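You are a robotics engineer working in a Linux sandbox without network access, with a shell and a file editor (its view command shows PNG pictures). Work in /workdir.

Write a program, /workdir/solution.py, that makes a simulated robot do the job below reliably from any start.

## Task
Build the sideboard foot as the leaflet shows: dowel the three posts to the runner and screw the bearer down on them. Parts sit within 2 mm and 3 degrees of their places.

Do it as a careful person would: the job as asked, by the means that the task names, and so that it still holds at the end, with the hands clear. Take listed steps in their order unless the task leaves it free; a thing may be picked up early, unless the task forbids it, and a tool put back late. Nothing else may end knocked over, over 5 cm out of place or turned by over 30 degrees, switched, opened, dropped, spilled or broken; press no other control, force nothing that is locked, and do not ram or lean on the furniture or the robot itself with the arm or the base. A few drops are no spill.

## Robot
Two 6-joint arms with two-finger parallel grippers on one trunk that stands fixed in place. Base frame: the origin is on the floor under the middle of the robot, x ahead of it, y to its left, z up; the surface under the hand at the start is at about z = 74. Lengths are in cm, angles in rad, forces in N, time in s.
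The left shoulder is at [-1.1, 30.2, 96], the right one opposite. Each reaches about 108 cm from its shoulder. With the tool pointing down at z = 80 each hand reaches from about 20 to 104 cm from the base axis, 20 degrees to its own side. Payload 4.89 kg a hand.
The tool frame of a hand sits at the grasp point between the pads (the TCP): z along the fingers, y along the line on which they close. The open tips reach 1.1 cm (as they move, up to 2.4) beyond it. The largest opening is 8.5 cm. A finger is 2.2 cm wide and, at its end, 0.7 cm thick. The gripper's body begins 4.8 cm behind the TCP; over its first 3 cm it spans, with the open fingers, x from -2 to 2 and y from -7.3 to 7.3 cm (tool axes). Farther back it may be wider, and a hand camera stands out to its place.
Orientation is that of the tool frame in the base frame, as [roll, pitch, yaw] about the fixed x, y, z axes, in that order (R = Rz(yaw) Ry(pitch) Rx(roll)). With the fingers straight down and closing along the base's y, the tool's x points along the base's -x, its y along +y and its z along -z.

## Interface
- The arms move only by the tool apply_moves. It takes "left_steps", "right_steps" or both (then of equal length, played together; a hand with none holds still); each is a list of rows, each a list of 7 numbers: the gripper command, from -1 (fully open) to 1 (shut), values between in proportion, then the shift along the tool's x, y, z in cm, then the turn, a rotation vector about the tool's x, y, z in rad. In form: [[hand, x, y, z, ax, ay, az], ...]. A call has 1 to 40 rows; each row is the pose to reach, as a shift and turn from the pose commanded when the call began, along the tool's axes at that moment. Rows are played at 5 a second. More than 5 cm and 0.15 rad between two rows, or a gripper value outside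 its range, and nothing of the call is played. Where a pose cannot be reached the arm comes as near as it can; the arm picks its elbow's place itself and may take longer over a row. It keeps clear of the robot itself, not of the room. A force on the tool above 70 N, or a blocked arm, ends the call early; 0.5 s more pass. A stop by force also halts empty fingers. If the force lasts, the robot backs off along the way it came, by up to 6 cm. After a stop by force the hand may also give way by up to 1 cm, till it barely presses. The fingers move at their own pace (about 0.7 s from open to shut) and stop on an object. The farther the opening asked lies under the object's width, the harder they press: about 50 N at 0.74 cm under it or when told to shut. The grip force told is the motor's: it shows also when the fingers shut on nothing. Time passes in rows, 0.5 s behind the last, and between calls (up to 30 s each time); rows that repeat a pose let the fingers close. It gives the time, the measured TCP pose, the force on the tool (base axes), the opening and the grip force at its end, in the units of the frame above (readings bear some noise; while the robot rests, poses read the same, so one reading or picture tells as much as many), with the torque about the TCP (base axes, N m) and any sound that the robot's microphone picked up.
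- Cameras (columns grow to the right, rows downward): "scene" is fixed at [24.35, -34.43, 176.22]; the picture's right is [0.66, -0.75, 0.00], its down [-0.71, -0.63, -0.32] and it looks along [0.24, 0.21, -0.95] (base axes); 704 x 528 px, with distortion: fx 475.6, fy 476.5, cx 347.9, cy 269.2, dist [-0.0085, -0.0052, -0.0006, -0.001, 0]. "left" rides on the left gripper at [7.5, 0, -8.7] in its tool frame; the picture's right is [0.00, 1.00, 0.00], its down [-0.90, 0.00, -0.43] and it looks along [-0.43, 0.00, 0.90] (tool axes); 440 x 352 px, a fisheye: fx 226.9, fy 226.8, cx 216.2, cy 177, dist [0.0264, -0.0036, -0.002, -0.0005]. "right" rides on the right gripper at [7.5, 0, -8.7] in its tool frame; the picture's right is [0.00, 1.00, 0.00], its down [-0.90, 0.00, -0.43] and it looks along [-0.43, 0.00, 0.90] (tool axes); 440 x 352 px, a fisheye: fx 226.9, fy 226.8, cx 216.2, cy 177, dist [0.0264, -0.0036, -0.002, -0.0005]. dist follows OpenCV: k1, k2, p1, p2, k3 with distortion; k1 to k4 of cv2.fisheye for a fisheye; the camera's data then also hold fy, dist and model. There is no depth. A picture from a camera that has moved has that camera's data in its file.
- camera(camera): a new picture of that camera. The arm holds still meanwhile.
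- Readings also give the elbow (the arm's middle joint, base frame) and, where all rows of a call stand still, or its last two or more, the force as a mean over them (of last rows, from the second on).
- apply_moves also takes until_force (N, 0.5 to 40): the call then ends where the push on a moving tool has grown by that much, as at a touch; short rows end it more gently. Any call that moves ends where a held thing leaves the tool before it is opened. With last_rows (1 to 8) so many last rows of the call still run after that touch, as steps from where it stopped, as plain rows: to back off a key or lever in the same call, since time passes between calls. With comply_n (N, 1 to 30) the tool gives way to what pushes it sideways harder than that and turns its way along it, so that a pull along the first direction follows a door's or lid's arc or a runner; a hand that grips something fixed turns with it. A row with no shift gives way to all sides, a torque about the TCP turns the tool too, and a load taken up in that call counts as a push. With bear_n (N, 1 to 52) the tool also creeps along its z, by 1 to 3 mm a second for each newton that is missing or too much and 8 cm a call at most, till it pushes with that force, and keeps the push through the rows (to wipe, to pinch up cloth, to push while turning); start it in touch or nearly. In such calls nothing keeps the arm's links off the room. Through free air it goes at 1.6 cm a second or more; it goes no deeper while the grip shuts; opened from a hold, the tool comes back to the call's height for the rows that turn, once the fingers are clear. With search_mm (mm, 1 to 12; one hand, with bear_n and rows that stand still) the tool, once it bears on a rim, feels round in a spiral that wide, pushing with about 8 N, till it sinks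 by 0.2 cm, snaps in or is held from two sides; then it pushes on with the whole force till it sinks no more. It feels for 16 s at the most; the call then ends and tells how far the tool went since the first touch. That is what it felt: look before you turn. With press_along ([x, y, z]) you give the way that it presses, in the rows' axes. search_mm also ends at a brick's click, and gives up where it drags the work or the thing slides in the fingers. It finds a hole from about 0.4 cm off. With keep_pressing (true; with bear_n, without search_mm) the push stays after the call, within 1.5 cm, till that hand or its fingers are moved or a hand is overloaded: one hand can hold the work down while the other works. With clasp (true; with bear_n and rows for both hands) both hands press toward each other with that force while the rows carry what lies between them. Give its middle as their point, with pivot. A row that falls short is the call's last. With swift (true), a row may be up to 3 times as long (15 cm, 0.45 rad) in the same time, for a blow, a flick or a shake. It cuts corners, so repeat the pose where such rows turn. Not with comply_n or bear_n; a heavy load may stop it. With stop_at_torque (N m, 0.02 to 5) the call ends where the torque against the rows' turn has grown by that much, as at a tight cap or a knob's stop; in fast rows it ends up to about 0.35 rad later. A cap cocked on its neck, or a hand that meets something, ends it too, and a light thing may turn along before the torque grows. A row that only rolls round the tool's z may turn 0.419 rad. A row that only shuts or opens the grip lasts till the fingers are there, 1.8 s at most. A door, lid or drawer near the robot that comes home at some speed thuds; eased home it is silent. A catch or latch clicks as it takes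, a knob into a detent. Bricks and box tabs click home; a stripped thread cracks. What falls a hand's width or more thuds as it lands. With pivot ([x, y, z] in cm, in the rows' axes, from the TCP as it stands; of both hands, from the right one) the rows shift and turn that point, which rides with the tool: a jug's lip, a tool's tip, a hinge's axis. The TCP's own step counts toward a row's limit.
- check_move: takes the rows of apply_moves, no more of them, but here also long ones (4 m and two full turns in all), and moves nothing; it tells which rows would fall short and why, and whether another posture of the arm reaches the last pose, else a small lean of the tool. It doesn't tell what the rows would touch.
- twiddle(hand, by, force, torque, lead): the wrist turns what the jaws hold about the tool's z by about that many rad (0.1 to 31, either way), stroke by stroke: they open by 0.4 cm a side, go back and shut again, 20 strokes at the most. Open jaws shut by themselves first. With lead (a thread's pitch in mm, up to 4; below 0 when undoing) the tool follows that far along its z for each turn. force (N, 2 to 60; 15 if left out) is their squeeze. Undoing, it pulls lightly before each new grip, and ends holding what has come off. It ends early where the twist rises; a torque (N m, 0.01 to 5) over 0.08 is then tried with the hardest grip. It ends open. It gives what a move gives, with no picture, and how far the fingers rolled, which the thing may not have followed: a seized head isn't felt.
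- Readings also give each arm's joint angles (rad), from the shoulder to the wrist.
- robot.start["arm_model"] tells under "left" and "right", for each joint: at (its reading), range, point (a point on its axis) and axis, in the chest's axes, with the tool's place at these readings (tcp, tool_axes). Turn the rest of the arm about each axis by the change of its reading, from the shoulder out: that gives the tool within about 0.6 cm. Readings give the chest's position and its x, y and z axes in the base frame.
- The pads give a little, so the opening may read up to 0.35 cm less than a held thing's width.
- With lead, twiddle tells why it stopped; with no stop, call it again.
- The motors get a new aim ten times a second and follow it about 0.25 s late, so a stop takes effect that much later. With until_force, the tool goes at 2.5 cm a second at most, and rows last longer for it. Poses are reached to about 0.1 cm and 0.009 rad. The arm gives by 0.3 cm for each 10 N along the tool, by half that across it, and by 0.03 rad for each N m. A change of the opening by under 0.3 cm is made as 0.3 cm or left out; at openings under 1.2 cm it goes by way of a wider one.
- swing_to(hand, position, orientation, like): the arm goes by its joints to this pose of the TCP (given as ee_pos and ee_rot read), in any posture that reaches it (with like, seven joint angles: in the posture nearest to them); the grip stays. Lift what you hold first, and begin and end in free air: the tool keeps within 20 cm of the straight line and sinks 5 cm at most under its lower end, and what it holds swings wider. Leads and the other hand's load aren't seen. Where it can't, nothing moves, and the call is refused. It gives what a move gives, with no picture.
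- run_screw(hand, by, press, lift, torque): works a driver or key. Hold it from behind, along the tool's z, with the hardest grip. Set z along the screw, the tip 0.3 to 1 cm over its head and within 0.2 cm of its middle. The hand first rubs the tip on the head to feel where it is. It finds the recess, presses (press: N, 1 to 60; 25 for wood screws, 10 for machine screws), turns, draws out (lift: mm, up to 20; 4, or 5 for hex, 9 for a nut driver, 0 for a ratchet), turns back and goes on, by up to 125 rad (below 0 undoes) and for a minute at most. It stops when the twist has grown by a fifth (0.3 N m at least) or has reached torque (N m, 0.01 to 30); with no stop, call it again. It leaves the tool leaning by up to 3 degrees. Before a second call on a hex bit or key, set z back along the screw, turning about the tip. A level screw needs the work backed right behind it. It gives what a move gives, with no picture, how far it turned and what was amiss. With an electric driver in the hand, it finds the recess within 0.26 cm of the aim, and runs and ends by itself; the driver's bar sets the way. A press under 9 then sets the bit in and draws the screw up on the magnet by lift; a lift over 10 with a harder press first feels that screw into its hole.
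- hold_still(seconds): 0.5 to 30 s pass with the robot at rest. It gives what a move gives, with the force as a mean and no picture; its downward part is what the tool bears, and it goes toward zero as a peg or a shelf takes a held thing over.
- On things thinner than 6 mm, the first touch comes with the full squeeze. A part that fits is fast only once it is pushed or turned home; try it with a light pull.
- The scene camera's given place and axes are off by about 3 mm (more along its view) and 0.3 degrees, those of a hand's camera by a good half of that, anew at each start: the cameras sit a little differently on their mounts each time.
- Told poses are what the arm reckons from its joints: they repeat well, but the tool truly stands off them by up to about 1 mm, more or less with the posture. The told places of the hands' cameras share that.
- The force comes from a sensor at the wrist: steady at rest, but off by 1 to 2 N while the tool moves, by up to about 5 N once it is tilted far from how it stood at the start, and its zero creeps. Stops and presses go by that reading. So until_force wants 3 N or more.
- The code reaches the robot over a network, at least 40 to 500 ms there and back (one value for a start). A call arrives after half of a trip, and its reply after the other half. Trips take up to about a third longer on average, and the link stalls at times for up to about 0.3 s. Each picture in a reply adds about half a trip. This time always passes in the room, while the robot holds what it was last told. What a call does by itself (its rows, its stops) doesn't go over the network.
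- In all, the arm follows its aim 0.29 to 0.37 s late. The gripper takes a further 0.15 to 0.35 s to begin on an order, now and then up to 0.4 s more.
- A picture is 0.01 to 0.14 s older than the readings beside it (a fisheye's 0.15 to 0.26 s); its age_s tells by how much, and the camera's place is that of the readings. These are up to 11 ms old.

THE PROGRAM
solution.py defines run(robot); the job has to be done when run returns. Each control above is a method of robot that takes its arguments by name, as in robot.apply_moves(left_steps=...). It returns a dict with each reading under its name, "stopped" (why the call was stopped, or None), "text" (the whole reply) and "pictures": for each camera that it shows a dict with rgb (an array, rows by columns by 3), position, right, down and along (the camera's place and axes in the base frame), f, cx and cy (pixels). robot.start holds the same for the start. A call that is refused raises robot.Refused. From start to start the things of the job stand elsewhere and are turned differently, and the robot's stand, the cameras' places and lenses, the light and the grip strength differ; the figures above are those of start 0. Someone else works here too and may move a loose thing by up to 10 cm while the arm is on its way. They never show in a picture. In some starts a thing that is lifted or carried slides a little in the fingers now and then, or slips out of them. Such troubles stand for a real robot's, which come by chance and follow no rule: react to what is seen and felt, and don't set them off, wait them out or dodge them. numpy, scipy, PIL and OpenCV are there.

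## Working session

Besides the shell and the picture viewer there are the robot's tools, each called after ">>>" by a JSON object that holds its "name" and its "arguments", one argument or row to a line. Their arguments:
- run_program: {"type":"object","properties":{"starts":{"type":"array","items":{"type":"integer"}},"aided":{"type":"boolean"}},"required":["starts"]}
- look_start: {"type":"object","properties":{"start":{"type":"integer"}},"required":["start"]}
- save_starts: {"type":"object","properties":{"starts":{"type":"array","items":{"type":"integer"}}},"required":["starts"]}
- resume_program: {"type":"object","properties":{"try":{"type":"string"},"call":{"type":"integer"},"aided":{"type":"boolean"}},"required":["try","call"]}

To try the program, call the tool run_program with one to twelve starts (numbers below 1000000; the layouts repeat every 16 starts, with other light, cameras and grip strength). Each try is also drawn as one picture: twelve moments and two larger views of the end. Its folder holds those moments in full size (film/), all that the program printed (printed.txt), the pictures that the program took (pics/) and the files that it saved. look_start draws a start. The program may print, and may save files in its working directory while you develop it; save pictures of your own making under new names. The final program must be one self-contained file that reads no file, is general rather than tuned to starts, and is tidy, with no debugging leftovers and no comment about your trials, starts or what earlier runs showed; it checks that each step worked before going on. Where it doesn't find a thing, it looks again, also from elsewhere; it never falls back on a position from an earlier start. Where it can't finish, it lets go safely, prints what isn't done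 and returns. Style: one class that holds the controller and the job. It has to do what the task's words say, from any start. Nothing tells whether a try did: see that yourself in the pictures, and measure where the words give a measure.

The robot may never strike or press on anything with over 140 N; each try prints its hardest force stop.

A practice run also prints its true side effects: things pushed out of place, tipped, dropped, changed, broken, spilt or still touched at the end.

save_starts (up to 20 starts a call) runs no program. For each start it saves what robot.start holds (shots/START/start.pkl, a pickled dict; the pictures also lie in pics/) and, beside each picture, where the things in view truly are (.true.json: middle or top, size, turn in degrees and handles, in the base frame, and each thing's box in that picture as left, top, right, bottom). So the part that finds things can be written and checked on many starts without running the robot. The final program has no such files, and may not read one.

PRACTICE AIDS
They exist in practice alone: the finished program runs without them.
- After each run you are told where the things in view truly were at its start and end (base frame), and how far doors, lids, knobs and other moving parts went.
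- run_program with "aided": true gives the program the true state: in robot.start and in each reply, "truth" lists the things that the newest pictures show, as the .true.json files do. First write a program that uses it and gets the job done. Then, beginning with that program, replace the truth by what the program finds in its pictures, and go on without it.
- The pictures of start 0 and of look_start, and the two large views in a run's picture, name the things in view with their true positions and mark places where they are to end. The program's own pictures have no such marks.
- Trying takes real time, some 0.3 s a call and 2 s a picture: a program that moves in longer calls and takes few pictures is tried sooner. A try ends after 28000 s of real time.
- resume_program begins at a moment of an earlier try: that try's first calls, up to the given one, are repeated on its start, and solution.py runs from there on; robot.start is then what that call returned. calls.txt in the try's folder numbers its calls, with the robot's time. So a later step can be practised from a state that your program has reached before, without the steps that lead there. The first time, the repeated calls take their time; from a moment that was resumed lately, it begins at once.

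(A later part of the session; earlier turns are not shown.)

```bash
cd /workdir && tail -30 runs/025_start125/log.txt; tail -20 runs/025_start125/printed.txt; wc -l dev/*.py; cat dev/mk.sh dev/sum.sh
```

```text
#2 t3 r survey<find_parts<persist<finish [ 39.94 -39.98 105.99] F [0.1 0.  0. ] w 8.53 g 0 
#3 pic l survey<find_parts<persist<finish 
CRASH Traceback (most recent call last):
  File "solution.py", line 1333, in finish
    try: b.build()
         ~~~~~~~^^
  File "solution.py", line 1224, in build
    self.persist(steps[0][1])
    ~~~~~~~~~~~~^^^^^^^^^^^^^
  File "solution.py", line 1206, in persist
    return step()
  File "solution.py", line 1328, in step
    save(b, i); print('STEP', i, name); return f()
                                               ~^^
  File "solution.py", line 892, in find_parts
    overview = self.survey()
  File "solution.py", line 832, in survey
    views += [self.look(hand) for hand in HANDS]
              ~~~~~~~~~^^^^^^
  File "solution.py", line 733, in look
    view = make_view(self.reading['pictures'][hand], self.width(hand), self.mount[hand])
                                                     ~~~~~~~~~~^^^^^^
  File "solution.py", line 587, in width
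    return self.reading[f'{hand}_width']
           ~~~~~~~~~~~~^^^^^^^^^^^^^^^^^
KeyError: 'left_width'

#4 pic l finish 
#5 pic r finish 
#6 pic s finish 
   486 dev/a_vision.py
   748 dev/b_job.py
   428 dev/b_job_old.py
    25 dev/cam0.py
   103 dev/dbg.py
    20 dev/e1.py
    44 dev/e10.py
    39 dev/e11.py
    18 dev/e2.py
     8 dev/e3.py
    25 dev/e4.py
    15 dev/e5.py
     9 dev/e6.py
    28 dev/e7.py
    17 dev/e8.py
    37 dev/e9.py
    13 dev/m1.py
     9 dev/mont.py
    10 dev/show.py
    14 dev/t1.py
     7 dev/t10.py
    14 dev/t11.py
    11 dev/t12.py
    17 dev/t13.py
     9 dev/t14.py
    12 dev/t15.py
    11 dev/t16.py
     7 dev/t17.py
    27 dev/t18.py
    18 dev/t19.py
     9 dev/t2.py
    10 dev/t20.py
    18 dev/t21.py
    10 dev/t3.py
    35 dev/t4.py
    18 dev/t5.py
     9 dev/t6.py
    15 dev/t7.py
    12 dev/t8.py
    15 dev/t9.py
    23 dev/tlib.py
    40 dev/x1.py
    36 dev/x2.py
    40 dev/x3.py
    49 dev/xlib.py
    31 dev/xlib2.py
  2599 total
#!/bin/bash
cd /workdir; cat dev/a_vision.py dev/b_job.py dev/dbg.py ${1:+dev/$1.py} > solution.py; python3 -m pyflakes solution.py 2>/dev/null | grep -v "redefinition\|imported but"; python3 -c "import ast;ast.parse(open('/workdir/solution.py').read())"
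#!/bin/bash
for d in /workdir/runs/$1*; do echo "== $(basename $d)"; grep -E "Stopped|CRASH|MOVED|built|slipped|REFUSED|Error" $d/log.txt | sed 's/Not done: \([^;]*\);.*/[\1]/' | cut -c1-170; done
```

```bash
cd /workdir && cat dev/a_vision.py
```

```text
"""Builds the sideboard foot: dowels and posts on the runner, the bearer screwed down on them.

Lengths are in cm, angles in rad, forces in N. A pose is a 4 x 4 matrix in the base frame. A part's
frame has its origin in the middle of its box, x along its length and z up.
"""
from collections import namedtuple
from functools import partial
from itertools import product
from types import SimpleNamespace as Record

import cv2
import numpy as np
from scipy import ndimage
from scipy.optimize import least_squares
from scipy.spatial.transform import Rotation

BENCH = 74.0
BENCH_TINT = np.array([0.84, 1.0, 1.12])
AREA = (16.0, 84.0, -66.0, 46.0)

Part = namedtuple('Part', 'name size hue marks mark_radius edged', defaults=(None, (), 0.0, True))
RUNNER = Part('runner', (36.0, 5.0, 2.6), (8, 30), (-14.1, -10.9, 0.0, 10.9, 14.1), 0.38)
BEARER = Part('bearer', (33.0, 5.0, 1.8), (8, 30), (-12.5, 0.0, 12.5), 0.24)
WIDE = Part('wide post', (5.6, 3.6, 6.0), None, (0.0,), 0.15)
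NARROW = Part('narrow post', (4.0, 3.6, 6.0), None, (0.0,), 0.15)
DOWEL = Part('dowel', (0.8, 0.8, 3.0))
STAND = Part('stand', (12.0, 6.0, 3.9), (30, 62))
BLOCK = Part('tool block', (19.0, 7.0, 7.0), (30, 62), (), 0.45)
DRIVER = Part('driver', (3.95, 3.95, 10.4))
HAND_DRIVER = Part('hand driver', (3.4, 3.4, 13.0), edged=False)
DRIVER_SEAT = 4.2
COUNTERSINK = 0.1


# ---------------------------------------------------------------------------------------- geometry

def pose(position=(0, 0, 0), turn=(0, 0, 0)):
    """The pose with this position and rotation vector."""
    out = np.eye(4)
    out[:3, :3] = Rotation.from_rotvec(turn).as_matrix()
    out[:3, 3] = position
    return out


def upright(x, y, z, yaw):
    return pose((x, y, z), (0, 0, yaw))


def inverse(frame):
    return np.linalg.inv(frame)


def carry(frame, points):
    """Points given in a frame, in that frame's parent."""
    return np.asarray(points, float) @ frame[:3, :3].T + frame[:3, 3]


def turn_of(frame):
    return Rotation.from_matrix(frame[:3, :3]).as_rotvec()


def yaw_of(frame):
    return np.arctan2(frame[1, 0], frame[0, 0])


def wrap(angle, period=2 * np.pi):
    return (angle + period / 2) % period - period / 2


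def tip_reach(width):
    """How far the finger tips stand beyond the TCP at this opening."""
    return 2.4 - 5.7 * (1 - np.sqrt(1 - (width / 11.4 - 0.1) ** 2))


MOUNT = pose((7.5, 0, -8.7), (0, -0.4455, 0)) @ pose(turn=(0, 0, np.pi / 2))


# ---------------------------------------------------------------------------------------- pictures

def project(view, points, frame=None):
    """Pixels of base-frame points in a fisheye view."""
    frame = view.frame if frame is None else frame
    local = (np.asarray(points, float) - frame[:3, 3]) @ frame[:3, :3]
    radius = np.hypot(local[..., 0], local[..., 1]) + 1e-9
    angle = np.minimum(np.arctan2(radius, local[..., 2]), 1.5)
    bent = angle * np.polyval([*view.dist[::-1], 1.0], angle ** 2)
    return local[..., :2] * (bent / radius)[..., None] * view.focal + view.centre


def cast(view, pixels, height):
    """Where the rays through these pixels meet the level plane at this height."""
    flat = (np.asarray(pixels, float) - view.centre) / view.focal
    bent = np.hypot(flat[..., 0], flat[..., 1]) + 1e-9
    angle = bent
    for _ in range(5):
        angle = bent / np.polyval([*view.dist[::-1], 1.0], angle ** 2)
    rays = np.concatenate([flat * (np.sin(angle) / bent)[..., None], np.cos(angle)[..., None]], -1)
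    rays = rays @ view.frame[:3, :3].T
    return view.frame[:3, 3] + rays * ((height - view.frame[2, 3]) / rays[..., 2])[..., None]


def sample(image, pixels):
    """The image at these pixels, zero outside it."""
    grid = np.asarray(pixels, np.float32)
    rows = grid.reshape(-1, grid.shape[-2], 2)
    out = cv2.remap(image, rows[..., 0], rows[..., 1], cv2.INTER_LINEAR, borderMode=cv2.BORDER_CONSTANT)
    return out.reshape(grid.shape[:-1] + image.shape[2:])


def cover(view, mask, points, grow=2):
    """Clears the mask where a convex body with these corners is seen."""
    points = np.asarray(points, float)
    share = np.linspace(0, 1, 5)[:, None, None, None]
    filled = (points[:, None] * share + points[None] * (1 - share)).reshape(-1, 3)
    outline = cv2.convexHull(np.round(project(view, filled)).astype(np.int32))
    cv2.fillConvexPoly(mask, outline, 0)
    cv2.polylines(mask, [outline], True, 0, 2 * grow + 1)


def finger_boxes(width):
    """The gripper's fingers and links as (low corner, high corner) in the tool frame, for +y."""
    half, tip = width / 2, tip_reach(width)
    return [((-1.15, half, tip - 4.0), (1.15, half + 0.8, tip)),
            ((-0.9, half, tip - 6.0), (0.9, half + 1.7, tip - 1.6)),
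            ((-1.9, half * 0.8 + 0.2, tip - 7.5), (1.9, half + 3.6, tip - 4.6)),
            ((-1.9, 0.5 * half + 0.6, -9.0), (1.9, 7.5, tip - 6.0))]


def make_view(picture, width, mount_error):
    """A hand camera's picture with its corrected pose, colour maps and the mask of usable pixels."""
    told = np.eye(4)
    left, _, right = np.linalg.svd(np.array([picture['right'], picture['down'], picture['along']], float).T)
    told[:3, :3], told[:3, 3] = left @ right, picture['position']
    view = Record(told=told, frame=told @ mount_error, tool=told @ inverse(MOUNT),
                  dist=np.array(picture['dist'], float), centre=np.array([picture['cx'], picture['cy']]),
                  focal=np.array([picture['f'], picture['fy']]))
    rgb = cv2.GaussianBlur(picture['rgb'].astype(np.float32), (0, 0), 0.7)
    rows, columns = np.indices(rgb.shape[:2])
    usable = ((np.hypot(columns - view.centre[0], rows - view.centre[1]) < 1.04 * view.focal[0])
              & (rows < view.centre[1] + 0.56 * view.focal[1])).astype(np.uint8)
    usable[:2] = usable[:, :2] = usable[:, -2:] = 0
    for (low, high), side in product(finger_boxes(width), (1, -1)):
        cover(view, usable, carry(view.tool, np.array(list(product(*zip(low, high)))) * (1, side, 1)))
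    view.usable = usable.astype(np.float32)
    red, green, blue = rgb[usable > 0].T
    blueness = (blue - red) / (blue + red + 20)
    bench = np.median(rgb[usable > 0][blueness > 0.55 * np.percentile(blueness, 92)], axis=0)
    view.rgb = rgb * (BENCH_TINT * bench[1] / bench).astype(np.float32)
    view.exposed = view.usable * (rgb.max(axis=2) < 248)
    view.light = np.log(rgb.mean(axis=2) + 8)
    view.warmth = (view.rgb[..., 0] - view.rgb[..., 2]) / (view.rgb[..., 0] + view.rgb[..., 2] + 20)
    glare = np.clip((rgb.min(axis=2) - 215) / 25, 0, 1)
    view.solid = np.maximum(np.clip((view.warmth + 0.105) / 0.06, 0, 1), glare)
    view.pale = view.solid * np.clip((0.17 - view.warmth) / 0.05, 0, 1)
    hue, saturation = hue_of(view.rgb)
    view.orange = (np.clip((saturation - 0.6) / 0.12, 0, 1) * np.clip((13 - np.abs(hue - 19)) / 3, 0, 1)).astype(np.float32)
    return view


def hue_of(rgb):
    """Hue in degrees and saturation of colours in the last axis."""
    red, green, blue = np.moveaxis(np.asarray(rgb, float), -1, 0)
    high, low = np.max(rgb, axis=-1), np.min(rgb, axis=-1)
    return np.degrees(np.arctan2(np.sqrt(3) * (green - blue), 2 * red - green - blue)), (high - low) / (high + 1)


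# ---------------------------------------------------------------------------------------- fitting

def box_edges(size, eye):
    """Points on the box edges seen from the eye (box frame): place, direction, on the outline or not."""
    size = np.asarray(size, float)
    points, directions, outline = [], [], []
    for axis in range(3):
        first, second = (axis + 1) % 3, (axis + 2) % 3
        for a, b in product((-1, 1), repeat=2):
            seen = [sign * eye[k] > size[k] / 2 for k, sign in ((first, a), (second, b))]
            if not any(seen):
                continue
            count = int(np.clip(size[axis] / 0.3, 4, 28))
            edge = np.zeros((count, 3))
            edge[:, axis] = np.linspace(-1, 1, count) * (size[axis] / 2 - min(0.35, size[axis] / 5))
            edge[:, first], edge[:, second] = a * size[first] / 2, b * size[second] / 2
            points.append(edge)
            directions.append(np.tile(np.eye(3)[axis], (count, 1)))
            outline.append(np.full(count, not all(seen)))
    return np.concatenate(points), np.concatenate(directions), np.concatenate(outline)


def peak(scores):
    """Sub-sample index and height of the highest value in each row, and whether it is a true peak."""
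    best = np.argmax(scores, axis=1)
    inner = np.clip(best, 1, scores.shape[1] - 2)
    before, at, after = (scores[np.arange(len(best)), inner + k] for k in (-1, 0, 1))
    shift = 0.5 * (before - after) / np.minimum(before - 2 * at + after, -1e-9)
    return inner + np.clip(shift, -0.5, 0.5), at, best == inner


def find_edges(view, usable, part, frame, reach):
    """Looks across the part's predicted edges, up to reach pixels away, for the real ones."""
    points, directions, outline = box_edges(part.size, carry(inverse(frame), view.frame[:3, 3]))
    pixels = project(view, carry(frame, points))
    along = project(view, carry(frame, points + 0.05 * directions)) - pixels
    length = np.linalg.norm(along, axis=1, keepdims=True)
    along /= length + 1e-9
    normals = along[:, ::-1] * (1, -1)
    inward = project(view, carry(frame, points * 0.98)) - pixels
    normals *= np.where(np.sum(normals * inward, axis=1) > 0, -1, 1)[:, None]
    steps = np.arange(-reach - 1, reach + 1.1, 0.5)
    grid = (pixels[:, None] + steps[:, None] * normals[:, None])[None] + \
        np.array([-1.5, 0, 1.5])[:, None, None, None] * along[:, None]
    seen = (sample(usable, grid[1])[:, np.abs(steps) <= 3] > 0.99).all(axis=1) & (length[:, 0] > 0.08) & part.edged
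    free = sample(usable, grid[1])[:, 2:-2] > 0.99
    solid = sample(view.solid, grid).mean(axis=0)
    if reach > 3:
        seen &= outline
        scores = (solid[:, :-4] - solid[:, 4:]) * (1 - 0.4 * np.abs(steps[2:-2]) / reach)
        floor = 0.15
    else:
        colour = sample(view.rgb, grid).mean(axis=0)
        change = colour[:, 4:] - colour[:, :-4]
        change -= 0.6 * change.mean(axis=2, keepdims=True)
        scores = np.linalg.norm(change, axis=2) / (colour.mean(axis=(1, 2))[:, None] + 10)
        floor = 0.035
    index, height, true = peak(scores * free)
    offsets = steps[2] + 0.5 * index
    found = seen & true & (height > floor)
    kinds = np.stack([directions[:, 0], 1 - directions[:, 0]], axis=1)
    return Record(points=points[found], normals=normals[found], weights=np.clip(height / floor / 3, 0.3, 1)[found],
                  pixels=(pixels + offsets[:, None] * normals)[found],
                  votes=kinds[found], sought=kinds[seen].sum(axis=0))


def find_mark(view, usable, frame, place, radius, reach):
    """The pixel of a dark round hole near this place of the frame, and its darkness (None if hidden)."""
    step = 0.03
    line = np.arange(-int((reach + 2.2 * radius) / step), int((reach + 2.2 * radius) / step) + 1) * step
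    patch = np.stack([*np.meshgrid(line, line, indexing='ij'), np.zeros((len(line),) * 2)], -1) + place
    pixels = project(view, carry(frame, patch))
    middle = len(line) // 2
    near = slice(middle - int(1.4 * radius / step), middle + int(1.4 * radius / step) + 1)
    if sample(usable, pixels[near, near]).min() < 0.99:
        return None, None
    light = sample(view.light, pixels)
    level = np.median(light)
    dark = np.clip(level - light, -0.2, 0.75) * (sample(usable, pixels) > 0.99)
    score = cv2.GaussianBlur(dark, (0, 0), 0.6 * radius / step) - cv2.GaussianBlur(dark, (0, 0), 1.4 * radius / step)
    window = np.hypot(*np.meshgrid(line, line)) <= reach
    row, column = np.unravel_index(np.argmax(np.where(window, score, -1)), score.shape)
    if np.hypot(line[row], line[column]) > reach - 1.5 * step:
        return None, 0.0
    shift = [peak(np.array([cut]))[0][0] - 1 for cut in (score[row - 1:row + 2, column], score[row, column - 1:column + 2])]
    spot = np.add(place, (line[row] + step * shift[0], line[column] + step * shift[1], 0))
    return project(view, carry(frame, spot)), float(score[row, column])


def observe(view, usable, part, frame, reach, marks):
    """The edge points and holes of a part found in a view, as constraints along pixel directions.

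    Each has votes for the part's place across and along its length; sought sums those of all in view.
    """
    seen = find_edges(view, usable, part, frame, reach)
    seen.edges, seen.marks = len(seen.points), []
    for x in marks if reach <= 4 else ():
        place = np.array([x, 0, part.size[2] / 2 - COUNTERSINK * (part is BEARER)])
        pixel, darkness = find_mark(view, usable, frame, place, part.mark_radius, 0.45)
        seen.sought = seen.sought + (0, 4 * (darkness is not None))
        if darkness and darkness > 0.33 * part.mark_radius:
            seen.marks.append(x)
            seen.points = np.vstack([seen.points, place, place])
            seen.normals = np.vstack([seen.normals, np.eye(2)])
            seen.pixels = np.vstack([seen.pixels, pixel, pixel])
            seen.votes = np.vstack([seen.votes, (0, 2), (0, 2)])
            seen.weights = np.append(seen.weights, [16 * part.mark_radius] * 2)
    return seen


def misfit(view, seen, frame, camera=None):
    return np.sum((project(view, carry(frame, seen.points), camera) - seen.pixels) * seen.normals, axis=1)


def soften(errors, scale):
    """Residuals whose squares sum to a Cauchy loss."""
    return np.sign(errors) * scale * np.sqrt(np.log1p((errors / scale) ** 2))


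def mask_for(view, things):
    """The view's usable pixels without those that show these things."""
    mask = view.usable.copy()
    for thing in things:
        cover(view, mask, thing.corners())
    return mask


class Thing:
    """Something on the bench: its kind, its pose, its open holes and what rides on it."""

    def __init__(self, part, frame):
        self.part, self.frame, self.holes, self.riders = part, frame, list(part.marks), []
        self.in_hand = self.width = None

    def put(self, frame):
        for rider in self.riders:
            rider.put(frame @ inverse(self.frame) @ rider.frame)
        self.frame = frame

    def corners(self):
        return carry(self.frame, np.array(list(product((-0.5, 0.5), repeat=3))) * self.part.size)

    def top(self):
        return self.corners()[:, 2].max()

    def spot(self, x, y, z):
        """The upright pose over a place of this thing, at a height over the floor."""
        return upright(*carry(self.frame, (x, y, 0))[:2], z, yaw_of(self.frame))


ON_BENCH = (3.0, 3.0, 0, 0, 0, 0.5)


def fit(views, thing, slack=ON_BENCH, reaches=(10, 6, 4, 2.5, 2), others=()):
    """Refines the pose of a thing with what rides on it, as far as the other things let it be seen.

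    slack is the prior's spread along and about the thing's axes; 0 is fixed. The result's quality is
    the share of the edge points and holes in view that lie where the pose puts them.
    """
    free = np.flatnonzero(slack)
    members = [thing] + thing.riders
    sights = [Record(view=view, member=member, offset=inverse(thing.frame) @ member.frame,
                     alone=mask_for(view, [other for other in (*members, *others) if other is not member]),
                     open=mask_for(view, [other for other in (*members, *others) if other.top() > member.top() + 0.1]))
              for view, member in product(views, members)]

    def placed(values):
        change = np.zeros(6)
        change[free] = values
        return thing.frame @ pose(change[:3], change[3:])

    def misfits(values):
        frame = placed(values)
        return [misfit(sight.view, s, frame @ sight.offset) for sight, s in zip(sights, seen)]

    def residuals(trial):
        return np.concatenate([s.weights * soften(errors, max(0.7, reach / 4)) for s, errors in zip(seen, misfits(trial))]
                              + [trial / np.asarray(slack)[free]])

    values = np.zeros(len(free))
    for reach in reaches:
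        seen = [observe(sight.view, sight.alone if reach > 3 else sight.open, sight.member.part,
                        placed(values) @ sight.offset, reach, sight.member.holes) for sight in sights]
        values = least_squares(residuals, values, method='lm', max_nfev=40).x
    good = sum(s.votes[np.abs(errors) < 1.2].sum(axis=0) for s, errors in zip(seen, misfits(values)))
    sought = sum(s.sought for s in seen)
    return Record(part=thing.part, frame=placed(values), quality=np.mean(good / np.maximum(sought, 8)), sought=sought,
                  marks={x for sight, s in zip(sights, seen) if sight.member is thing for x in s.marks})


def calibrate(views, start):
    """The camera's error on its mount, from views of the runner's holes with the hand turned differently."""
    values = np.zeros(9)
    spread = np.array([0.15, 0.15, 0.15, 0.004, 0.004, 0.004, 2, 2, 0.2])

    def unpack(trial):
        return pose(trial[:3], trial[3:6]), start @ upright(trial[6], trial[7], 0, trial[8])

    for reach in (6, 4, 3, 2):
        error, frame = unpack(values)
        for view in views:
            view.frame = view.told @ error
        seen = [observe(view, view.usable, RUNNER, frame, reach, RUNNER.marks) for view in views]

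        def residuals(trial):
            error, frame = unpack(trial)
            return np.concatenate([s.weights * soften(misfit(v, s, frame, v.told @ error), max(0.7, reach / 4))
                                   for v, s in zip(views, seen)] + [trial / spread])

        values = least_squares(residuals, values, method='lm', x_scale=spread).x
    error, frame = unpack(values)
    errors = np.concatenate([misfit(v, s, frame, v.told @ error)[s.edges:] for v, s in zip(views, seen)])
    return error, frame, errors


# ---------------------------------------------------------------------------------------- searching

def plan_grid(step, area=AREA):
    return np.stack(np.meshgrid(np.arange(area[0], area[1], step), np.arange(area[2], area[3], step),
                                indexing='ij'), -1)


def hull(views, grid, height, layer='solid'):
    """How surely no view sees the bench through each point of a level grid, and how many views see it."""
    points = np.dstack([grid, np.full(grid.shape[:2], height)])
    solid, count = np.ones(grid.shape[:2], np.float32), np.zeros(grid.shape[:2])
    for view in views:
        pixels = project(view, points)
        usable = sample(view.usable, pixels) > 0.99
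        solid = np.where(usable, np.minimum(solid, sample(getattr(view, layer), pixels)), solid)
        count += usable
    return solid * (count > 0), count


def candidates(views, part, top, count, area=AREA):
    """Poses at which the views show an outline like that of the part's top at this height, best first."""
    step, gap, rim = 0.25, 0.4, 1.2
    grid = plan_grid(step, area)
    solid, seen = hull(views, grid, top - 0.1, 'solid' if part.hue else 'pale')
    solid[seen == 0] = 0.6
    length, width = part.size[:2]
    half = int((np.hypot(length, width) / 2 + rim) / step) + 2
    x, y = np.meshgrid(*[np.arange(-half, half + 1) * step] * 2, indexing='ij')
    best, yaws = np.zeros_like(solid), np.zeros_like(solid)
    for yaw in np.arange(-np.pi, 0, min(0.13, 0.9 / length)):
        along = np.abs(x * np.cos(yaw) + y * np.sin(yaw)) - length / 2
        across = np.abs(y * np.cos(yaw) - x * np.sin(yaw)) - width / 2
        zones = [(0.7, (along < 0) & (across < 0)),
                 (0.3, (along < 0) & (along > -0.8) & (across < 0)),
                 (-0.45, (along > gap) & (along < rim) & (across < 0)),
                 (-0.45, (across > gap) & (across < rim) & (along < 0))]
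        kernel = sum(weight * zone / zone.sum() for weight, zone in zones)
        score = cv2.filter2D(solid, -1, kernel.astype(np.float32), borderType=cv2.BORDER_REPLICATE)
        yaws[score > best] = yaw
        best = np.maximum(best, score)
    found = []
    while len(found) < count and best.max() > 0.45:
        cell = np.unravel_index(np.argmax(best), best.shape)
        found.append(upright(*grid[cell], top - part.size[2] / 2, yaws[cell]))
        best[np.linalg.norm(grid - grid[cell], axis=2) < max(3.0, length / 5)] = 0
    return found


def driver_spots(views, count):
    """Places at which the views show something tall and orange, best first."""
    grid, score, spots = plan_grid(0.25), 0, []
    for z in (88.0, 91.0, 94.0):
        points = np.dstack([grid, np.full(grid.shape[:2], z)])
        orange = [sample(view.orange * view.usable, project(view, points)) for view in views]
        score = score + (np.sum(orange, axis=0) - 0.7 * np.max(orange, axis=0)) * hull(views, grid, z)[0]
    score = cv2.GaussianBlur(score, (0, 0), 5)
    while len(spots) < count and score.max() > 0.1:
        spots.append(grid[np.unravel_index(np.argmax(score), score.shape)])
        score[np.linalg.norm(grid - spots[-1], axis=2) < 5] = 0
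    return spots


def fit_block(views, spot):
    """The tool block under a driver at this place; the driver stands at its -x end."""
    near = [view for view in views if np.linalg.norm(view.frame[:2, 3] - spot) < 40]
    starts = [upright(*spot, BENCH + 3.5, yaw) @ pose((DRIVER_SEAT, 0, 0)) for yaw in np.arange(-np.pi, np.pi, 0.3)]
    driver = Thing(DRIVER._replace(size=(4.6, 4.6, 15)), upright(*spot, 89, 0))
    return max((fit(near, Thing(BLOCK, start), reaches=(7, 4, 2.5), others=[driver]) for start in starts),
               key=lambda seen: seen.quality)


def has_hue(views, part, frame):
    """Whether the top at this pose has the part's hue, as far as glare lets the views tell."""
    spots = np.array(list(product(np.linspace(-0.4, 0.4, 9), np.linspace(-0.35, 0.35, 5), [0.5]))) * part.size
    pixels = [project(view, carry(frame, spots)) for view in views]
    colours = np.concatenate([sample(view.rgb, at)[sample(view.exposed, at) > 0.99] for view, at in zip(views, pixels)])
    return not part.hue or len(colours) < 20 or part.hue[0] < hue_of(np.median(colours, axis=0))[0] < part.hue[1]


def yellowness(colours):
    return np.log((colours[..., 1] + 5) / (colours[..., 2] + 5))


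def slot_yellowness(views, stand, slot):
    """How yellow the greyest part of the thing in a slot is, leaving out glare."""
    disc = np.array([(r * np.cos(angle), r * np.sin(angle), 0) for r in (0.12, 0.22, 0.32) for angle in np.arange(0, 6.2, 0.4)])
    spots = carry(stand, disc + (*slot, 2.9))
    colours = np.concatenate([sample(view.rgb, project(view, spots)) for view in views])
    light = colours.mean(axis=1)
    return np.percentile(yellowness(colours[light <= max(205, np.percentile(light, 30))]), 18)


def holds_screw(view, stand, slot):
    """Whether a grey head stands out against the stand at this slot."""
    spots = np.array(list(product(np.linspace(-1, 1, 21), np.linspace(-1, 1, 21), [2.5]))) + (*slot, 0)
    yellow = yellowness(sample(view.rgb, project(view, carry(stand, spots))))
    return np.percentile(yellow, 6) < 0.7 * np.median(yellow)


def panel_edge(view, tool):
    """How far along the tool the dark panel on the front of the held driver begins."""
    along = np.arange(-1.5, 5.5, 0.02)
    strip = np.array([[(2.1, y, z) for z in along] for y in (-0.8, -0.4, 0, 0.4, 0.8)])
    warmth = sample(view.warmth, project(view, carry(tool, strip))).mean(axis=0)
    return along[40 + np.argmax(np.correlate(warmth, np.repeat([1, -1], 40)))]
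```

```bash
cd /workdir && sed -n 1,400p dev/b_job.py
```

```text
# ---------------------------------------------------------------------------------------- the job

HANDS = ('left', 'right')
OPEN = 8.5
FLIP = np.diag([-1.0, 1.0, -1.0, 1.0])
QUARTERS = (0, np.pi / 2, np.pi, -np.pi / 2)
SURVEY = (((54, 2, 108), (40, -40, 106)), ((68, 20, 108), (64, -36, 108)), ((40, 26, 106), (40, -12, 106)))
PARKING = {'left': (42, 34, 104), 'right': (38, -44, 106)}
SLOTS = tuple(product((-4.5, -1.5, 1.5, 4.5), (-1.5, 1.5)))
STATIONS = (('left', WIDE, -12.5, (-14.1, -10.9)), ('middle', NARROW, 0.0, (0.0,)), ('right', WIDE, 12.5, (10.9, 14.1)))
RUNNER_TOP = BENCH + 2.6
DOWEL_TOP = RUNNER_TOP + 1.4
POST_TOP = RUNNER_TOP + 6.0
BEARER_TOP = POST_TOP + 1.8
SCREW_HEAD = BENCH + 4.75
SCREW_HANG = 4.1
DRIVER_TOP = BENCH + 22.45
BLOCK_TOP = BENCH + 7.0
BIT = pose((0, 0, -16.62))
NUDGES = (0.0, 0.25, -0.25, 0.5, -0.5)
SAG = 3.0
POST_PLAY = (0.01, 0.1, 0.5, 0.05, 0, 0)
FINE = (3, 2.5, 2)


class Trouble(Exception):
    """A step cannot be finished."""


class Slipped(Exception):
    """A thing has left the fingers of the hand that is named."""


def pointing_down(point, yaw=0.0):
    """The tool pose with the fingers straight down; at yaw 0 the camera is on the robot's side."""
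    return upright(*point, yaw) @ FLIP


def heading(tool):
    return np.arctan2(-tool[0, 1], tool[1, 1])


def raised(frame, height):
    return pose((0, 0, height)) @ frame


def at_height(frame, z):
    return raised(frame, z - frame[2, 3])


def between(start, goal, stride):
    """Poses along the straight way from start to goal, close enough for rows."""
    shift, turn = goal[:3, 3] - start[:3, 3], turn_of(inverse(start) @ goal)
    count = int(max(1, np.ceil(np.linalg.norm(shift) / stride), np.ceil(np.linalg.norm(turn) / 0.13)))
    return [pose(share * shift) @ start @ pose(turn=share * turn) for share in np.arange(1, count + 1) / count]


def lattice(low, high):
    """Points spread over a box."""
    return np.array(list(product(*[np.linspace(a, b, int((b - a) / 2) + 2) for a, b in zip(low, high)])))


def hand_points(width):
    """Points all over the gripper, its camera and the wrist, in the tool frame."""
    fingers = np.vstack([lattice(*box) for box in finger_boxes(width)])
    return np.vstack([fingers, fingers * (1, -1, 1), lattice((4, -2, -12), (9.5, 2, -8)),
                      lattice((-4, -4, -26), (4, 4, -9))])


def gap(points, things):
    """The least distance from the points to the things."""
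    outside = [np.abs(carry(inverse(thing.frame), points)) - np.divide(thing.part.size, 2) for thing in things]
    return min((np.linalg.norm(np.maximum(each, 0), axis=-1).min() for each in outside), default=np.inf)


class FootBuilder:
    """The controller of both arms and the job that they do."""

    def __init__(self, robot):
        self.robot = robot
        self.reading = robot.start
        self.aim = {hand: self.tool(hand) for hand in HANDS}
        self.opening = dict.fromkeys(HANDS, OPEN)
        self.mount = {hand: np.eye(4) for hand in HANDS}
        self.held = dict.fromkeys(HANDS)
        self.things, self.posts = [], []
        self.runner = self.bearer = self.block = self.stand = self.driver = None

    # ------------------------------------------------------------------------------------ moving

    def tool(self, hand):
        return pose(self.reading[f'{hand}_ee_pos'],
                    Rotation.from_euler('xyz', self.reading[f'{hand}_ee_rot']).as_rotvec())

    def height(self, hand):
        return self.reading[f'{hand}_ee_pos'][2]

    def width(self, hand):
        return self.reading[f'{hand}_width']

    def push(self, hand):
        return self.reading[f'{hand}_ft_force'][2]

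    def rows(self, hand, way):
        grip = 1 - 2 * self.opening[hand] / OPEN
        steps = [inverse(self.aim[hand]) @ goal for goal in way]
        return [[grip, *step[:3, 3].tolist(), *turn_of(step).tolist()] for step in steps]

    def play(self, ways, **options):
        """Leads the hands through their lists of poses; tells why a call was stopped, or None."""
        length = max(map(len, ways.values()))
        for first in range(0, length, 22):
            stretch = {hand: [way[min(k, len(way) - 1)] for k in range(first, min(first + 22, length))]
                       for hand, way in ways.items()}
            self.reading = self.robot.apply_moves(**{f'{hand}_steps': self.rows(hand, way)
                                                     for hand, way in stretch.items()}, **options)
            for hand, way in stretch.items():
                went = np.linalg.norm(way[-1][:3, 3] - self.aim[hand][:3, 3]) > 1
                off = np.abs(way[-1][:3, 3] - self.tool(hand)[:3, 3]).max()
                astray = self.reading['stopped'] or 'bear_n' in options or (went and off > 0.13 and self.push(hand) < 5)
                self.aim[hand] = self.tool(hand) if astray else way[-1]
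            self.check_loads()
            if self.reading['stopped']:
                return self.reading['stopped']
        return None

    def check_loads(self):
        for hand, load in self.held.items():
            if load and self.width(hand) < load.width - 0.4:
                raise Slipped(hand)

    def way(self, hand, goals, stride=4.0, rest=0):
        poses = [self.aim[hand]]
        for goal in goals:
            poses += between(poses[-1], goal, stride)
        return poses[1:] + poses[-1:] * rest

    def move(self, hand, *goals, stride=4.0, rest=0, **options):
        return self.play({hand: self.way(hand, goals, stride, rest)}, **options)

    def lift(self, hand, height, stride=2.0, rest=0):
        self.move(hand, raised(self.aim[hand], height), stride=stride, rest=rest)

    def rise(self, hand, z):
        """Goes straight up to this height, also out of a hard push."""
        for _ in range(3):
            if not self.move(hand, at_height(self.aim[hand], z), stride=2):
                break

    def lower(self, hand, z, force, stride=0.25):
        """Goes straight down to this height, or until the push has grown by this force; True at a touch."""
        return bool(self.move(hand, at_height(self.aim[hand], z), stride=stride, until_force=force))

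    def jaws(self, hand, opening):
        self.opening[hand] = opening
        self.play({hand: [self.aim[hand]] * 3})
        return self.width(hand)

    def settle(self, hand, goal, reach=0.0):
        """Brings the point at this reach along the tool to its goal as closely as the arm can."""
        point = (0, 0, reach)
        for _ in range(4):
            shift = carry(goal, point) - carry(self.tool(hand), point)
            turn = turn_of(goal @ inverse(self.tool(hand)))
            if np.abs(shift[:2]).max() < 0.055 and np.abs(turn).max() < 0.009:
                break
            turned = pose(turn=turn * (np.abs(turn) > 0.005)) @ self.aim[hand]
            turned[:3, 3] += carry(self.aim[hand], point) - carry(turned, point) + shift * (0.8, 0.8, 0)
            self.move(hand, turned, rest=1)

    def standing(self, *without):
        return [thing for thing in self.things if thing not in without and thing not in self.held.values()]

    def room(self, hand, tools, *without):
        """How near the hand and its load, which may sag, come to the things on the bench at these poses."""
        points = hand_points(self.opening[hand])
        load = self.held[hand]
        if load:
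            size = np.array(load.part.size)
            body = carry(load.in_hand, lattice(-size / 2, size / 2))
            if load is self.driver:
                body = np.vstack([body, carry(load.in_hand, lattice((0, 0, -21), (0, 0, 0)))])
            points = np.vstack([points, body, body + (0, 0, SAG / 2), body + (0, 0, SAG)])
        return gap(np.vstack([carry(tool, points) for tool in tools]), self.standing(*without))

    def travel(self, hand, goal, rest=2):
        """Goes up, across at the lowest clear height, and down to the goal."""
        start = self.aim[hand]
        middle = pointing_down((start[:3, 3] + goal[:3, 3]) / 2, (heading(start) + heading(goal)) / 2)
        for z in np.arange(max(start[2, 3], goal[2, 3]), 130, 1.5):
            first, second, third = (at_height(each, z) for each in (start, middle, goal))
            if self.room(hand, between(first, second, 2) + between(second, third, 2)) > 1.5:
                break
        stops = [first] * bool(z > start[2, 3] + 0.1) + [second, third] + [goal] * bool(z > goal[2, 3] + 0.1)
        self.move(hand, *stops, rest=rest)
        if np.linalg.norm(self.tool(hand)[:3, 3] - goal[:3, 3]) > 1:
            raise Trouble(f'the {hand} hand does not get to {goal[:3, 3].round()}')

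    def park(self, hand):
        if np.linalg.norm(self.aim[hand][:3, 3] - PARKING[hand]) > 1:
            self.travel(hand, pointing_down(PARKING[hand]), rest=0)

    def grasp(self, hand, frame, turns, *without):
        """The tool pose at a frame, turned against it by one of these angles so that the hand has room."""
        yaws = sorted((wrap(yaw_of(frame) + turn) for turn in turns), key=abs)
        tools = [pointing_down(frame[:3, 3], yaw) for yaw in yaws if abs(yaw) < 2.2]
        return max(tools, key=lambda tool: min(2.0, self.room(hand, [tool, raised(tool, 7)], *without)))

    def close_on(self, hand, grasp, width):
        """Goes down to a grasp and shuts the fingers; backs off again unless they hold something this wide."""
        opening = self.opening[hand]
        self.travel(hand, raised(grasp, 5.5), rest=1)
        if not self.lower(hand, grasp[2, 3], 8, 0.5):
            self.settle(hand, grasp, 1.0)
            if -0.35 < self.jaws(hand, 0) - width < 0.3:
                return True
            self.jaws(hand, opening)
        self.move(hand, raised(grasp, 7), stride=2)
        return False

    def hold(self, hand, thing, in_hand):
        thing.in_hand, thing.width, self.held[hand] = in_hand, self.width(hand), thing

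    def let_go(self, hand, opening):
        thing, self.held[hand] = self.held[hand], None
        self.jaws(hand, opening)
        return thing

    def press(self, hand, top, force):
        """Presses with the shut fingers till what is under them is down at this height; True if it is."""
        self.jaws(hand, 0)
        self.lower(hand, top + 2.0, 6, 0.3)
        for _ in range(6):
            if self.push(hand) > force - 4 or self.height(hand) < top + 1.9:
                break
            self.lift(hand, -0.036 * (force - self.push(hand)), stride=0.4, rest=1)
        reached = self.height(hand) - 2.3
        self.rise(hand, reached + 6)
        return abs(reached - top - 0.03) < 0.17

    # ------------------------------------------------------------------------------------ looking

    def look(self, hand):
        self.reading = self.robot.camera(camera=hand)
        view = make_view(self.reading['pictures'][hand], self.width(hand), self.mount[hand])
        view.hand = hand
        return view

    def view_from(self, hand, goal):
        while self.room(hand, [goal]) < 1.5:
            goal = raised(goal, 1.5)
        self.travel(hand, goal)
        return self.look(hand)

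    def loads(self, *without):
        return [Thing(load.part, self.tool(hand) @ load.in_hand)
                for hand, load in self.held.items() if load and load not in without]

    def fit_thing(self, thing, views, **options):
        """Fits a known thing in views that other things may partly cover."""
        return fit(views, thing, others=self.standing(thing, *thing.riders) + self.loads(thing), **options)

    def search(self, views, parts, count, area=AREA):
        """The things of these kinds that the views show, best first."""
        found = []
        for part in parts:
            for start in candidates(views, part, BENCH + part.size[2], count, area):
                seen = fit(views, Thing(part, start), reaches=(5, 4, 2.5, 2))
                if seen.quality > 0.35 and has_hue(views, part, seen.frame):
                    found.append(seen)
        return sorted(found, key=lambda seen: -seen.quality)

    def stands_free(self, part, frame, *without):
        inside = carry(frame, lattice(*np.outer((-0.4, 0.4), part.size)))
        return gap(inside, self.standing(*without)) > 0

    def adopt(self, found):
        """Takes the first of the found things that stands clear of the known ones, if there is one."""
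        for seen in found:
            if self.stands_free(seen.part, seen.frame):
                self.things.append(Thing(seen.part, seen.frame))
                return self.things[-1]
        return None

    def watch(self, thing, hand, viewpoint, good=0.7, **options):
        """Measures a thing from a viewpoint that depends on its place, and follows it if it has been moved."""
        for _ in range(4):
            view = self.view_from(hand, viewpoint())
            seen = self.fit_thing(thing, [view], **options)
            if seen.quality < good:
                self.find_again(thing, hand)
                continue
            shift = np.linalg.norm(seen.frame[:2, 3] - thing.frame[:2, 3])
            thing.put(seen.frame)
            if shift < 0.7:
                return view
        raise Trouble(f'the {thing.part.name} cannot be made out')

    def find_again(self, thing, hand):
        """Searches round the place where a thing was."""
        x, y = thing.frame[:2, 3]
        views = []
        for ahead, aside in ((4, -11), (14, 0), (4, 11), (-4, 0)):
            z = 118 if self.held[hand] is self.driver else 102
            views.append(self.view_from(hand, pointing_down((np.clip(x + ahead, 34, 76), y + aside, z))))
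            views[-1].usable = mask_for(views[-1], self.loads())
        reach = 16 + thing.part.size[0] / 2
        before, fits = thing.frame, []
        for start in candidates(views, thing.part, thing.top(), 6, (x - reach, x + reach, y - reach, y + reach)):
            thing.put(upright(*start[:3, 3], yaw_of(before) + wrap(yaw_of(start) - yaw_of(before), np.pi)))
            seen = self.fit_thing(thing, views, reaches=(6, 4, 2.5, 2))
            if np.linalg.norm(seen.frame[:2, 3] - (x, y)) < 16 and self.stands_free(thing.part, seen.frame, thing, *thing.riders):
                fits.append(seen)
        thing.put(max(fits, key=lambda seen: seen.quality).frame if fits else before)

    def hole_in(self, thing, x, view):
        """The middle of a hole in the top of a thing, as the view shows it."""
        place = np.array([x, 0, thing.part.size[2] / 2 - COUNTERSINK * (thing is self.bearer)])
        pixel, darkness = find_mark(view, view.usable, thing.frame, place, thing.part.mark_radius, 0.6)
        expected = carry(thing.frame, place)
        return cast(view, pixel, expected[2]) if darkness and darkness > 0.33 * thing.part.mark_radius else expected

    def measure_load(self, hand, slack):
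        """Takes a picture and corrects the held part's pose in the hand."""
        load, view = self.held[hand], self.look(hand)
        fits = []
        for slide in (0, 0.7, 1.4, 2.1, 2.8, 3.5, -0.7):
            start = self.tool(hand) @ pose((0, 0, slide)) @ load.in_hand
            fits.append(fit([view], Thing(load.part, start), slack, reaches=(4, 4, 2.5, 2, 2)))
            if fits[-1].quality > 0.85:
                break
        load.in_hand = inverse(self.tool(hand)) @ max(fits, key=lambda seen: seen.quality).frame

    # ------------------------------------------------------------------------------------ finding

    def survey(self):
        """Looks over the bench, from new places each time, till all parts and tools are found."""
        self.play({hand: self.way(hand, [at_height(self.aim[hand], 108)]) for hand in HANDS})
        for shift in ((0, 0, 0), (5, -6, -2), (-4, 6, 2), (4, 4, 4)):
            views = []
            for places in SURVEY:
                self.play({hand: self.way(hand, [pointing_down(np.add(place, shift))], rest=2)
                           for hand, place in zip(HANDS, places)})
                views += [self.look(hand) for hand in HANDS]
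            boards = self.search(views, [RUNNER, BEARER], 3, (16, 72, -40, 20))
            self.runner = self.runner or self.adopt(s for s in boards if s.part is RUNNER and len(s.marks) >= 3)
            self.bearer = self.bearer or self.adopt(s for s in boards if s.part is BEARER and self.runner)
            if not self.block:
                blocks = (fit_block(views, spot) for spot in driver_spots(views, 3))
                self.block = self.adopt(seen for seen in blocks if seen.quality > 0.45)
            self.stand = self.stand or self.adopt(self.search(views, [STAND], 5, (16, 84, -66, 0)))
            posts = self.search(views, [WIDE, NARROW], 6, (16, 84, -5, 40))
            self.posts += filter(None, [self.adopt(posts) for _ in range(3 - len(self.posts))])
            if self.runner and self.bearer and self.block and self.stand and len(self.posts) == 3:
                self.driver = Thing(DRIVER, self.block.spot(-DRIVER_SEAT, 0, DRIVER_TOP - DRIVER.size[2] / 2))
                self.block.riders = [self.driver, Thing(HAND_DRIVER, self.block.spot(DRIVER_SEAT, 0, 87.3))]
                self.things += self.block.riders
                return views
        raise Trouble('not all parts and tools are found')

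    def over_runner(self, x, z, turn=0.0):
        return pointing_down(self.runner.spot(x, 0, z)[:3, 3], yaw_of(self.runner.frame) + np.pi / 2 + turn)

    def overlook(self, thing):
        """The tool pose from which the camera sees all of a long thing from straight above."""
        return self.grasp('left', thing.spot(0, 0, max(thing.top(), BENCH + 8) + 9), QUARTERS[1::2]) @ pose((-5, 0, 0))

    def calibrate_camera(self, hand):
        for _ in range(3):
            views = [self.watch(self.runner, hand, lambda: self.over_runner(0, 86), 0.5)]
            views += [self.view_from(hand, self.over_runner(-7, z, turn))
                      for z, turn in ((86, 1.1), (86, -1.1), (108, -1.1), (108, 1.1))]
            error, frame, misfits = calibrate(views, self.runner.frame)
            if len(misfits) >= 14 and misfits.std() < 0.4:
                self.mount[hand] = error
                return self.runner.put(frame)
        raise Trouble(f'the {hand} camera cannot be calibrated')

    def sort_posts(self, overview):
        """Tells the narrow post from the wide ones."""
        for view in overview:
            view.frame = view.told @ self.mount[view.hand]
        for post in self.posts:
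            views = [self.view_from('left', pointing_down([*post.frame[:2, 3], 88]))]
            views += [view for view in overview if np.linalg.norm(view.frame[:2, 3] - post.frame[:2, 3]) < 30]
            best = max((fit(views, Thing(part, post.frame @ pose(turn=(0, 0, turn))), reaches=(8, 6, 4, 2.5, 2))
                        for part in (WIDE, NARROW) for turn in (0, np.pi / 2)), key=lambda seen: seen.quality)
            post.part, post.frame = best.part, best.frame
        if [post.part is NARROW for post in self.posts].count(True) != 1:
            raise Trouble('the posts cannot be told apart')

    def sort_slots(self):
        """Tells the stand's dowels from its screws by their colour."""
        def viewpoint(ahead=-2, aside=2.5):
            return self.grasp('right', self.stand.spot(0, 0, 87), QUARTERS[1::2]) @ pose((ahead, aside, 0))

        views = [self.watch(self.stand, 'right', viewpoint, 0.55), self.view_from('right', viewpoint(-2, -2.5)),
                 self.view_from('right', viewpoint(-5, 0))]
```

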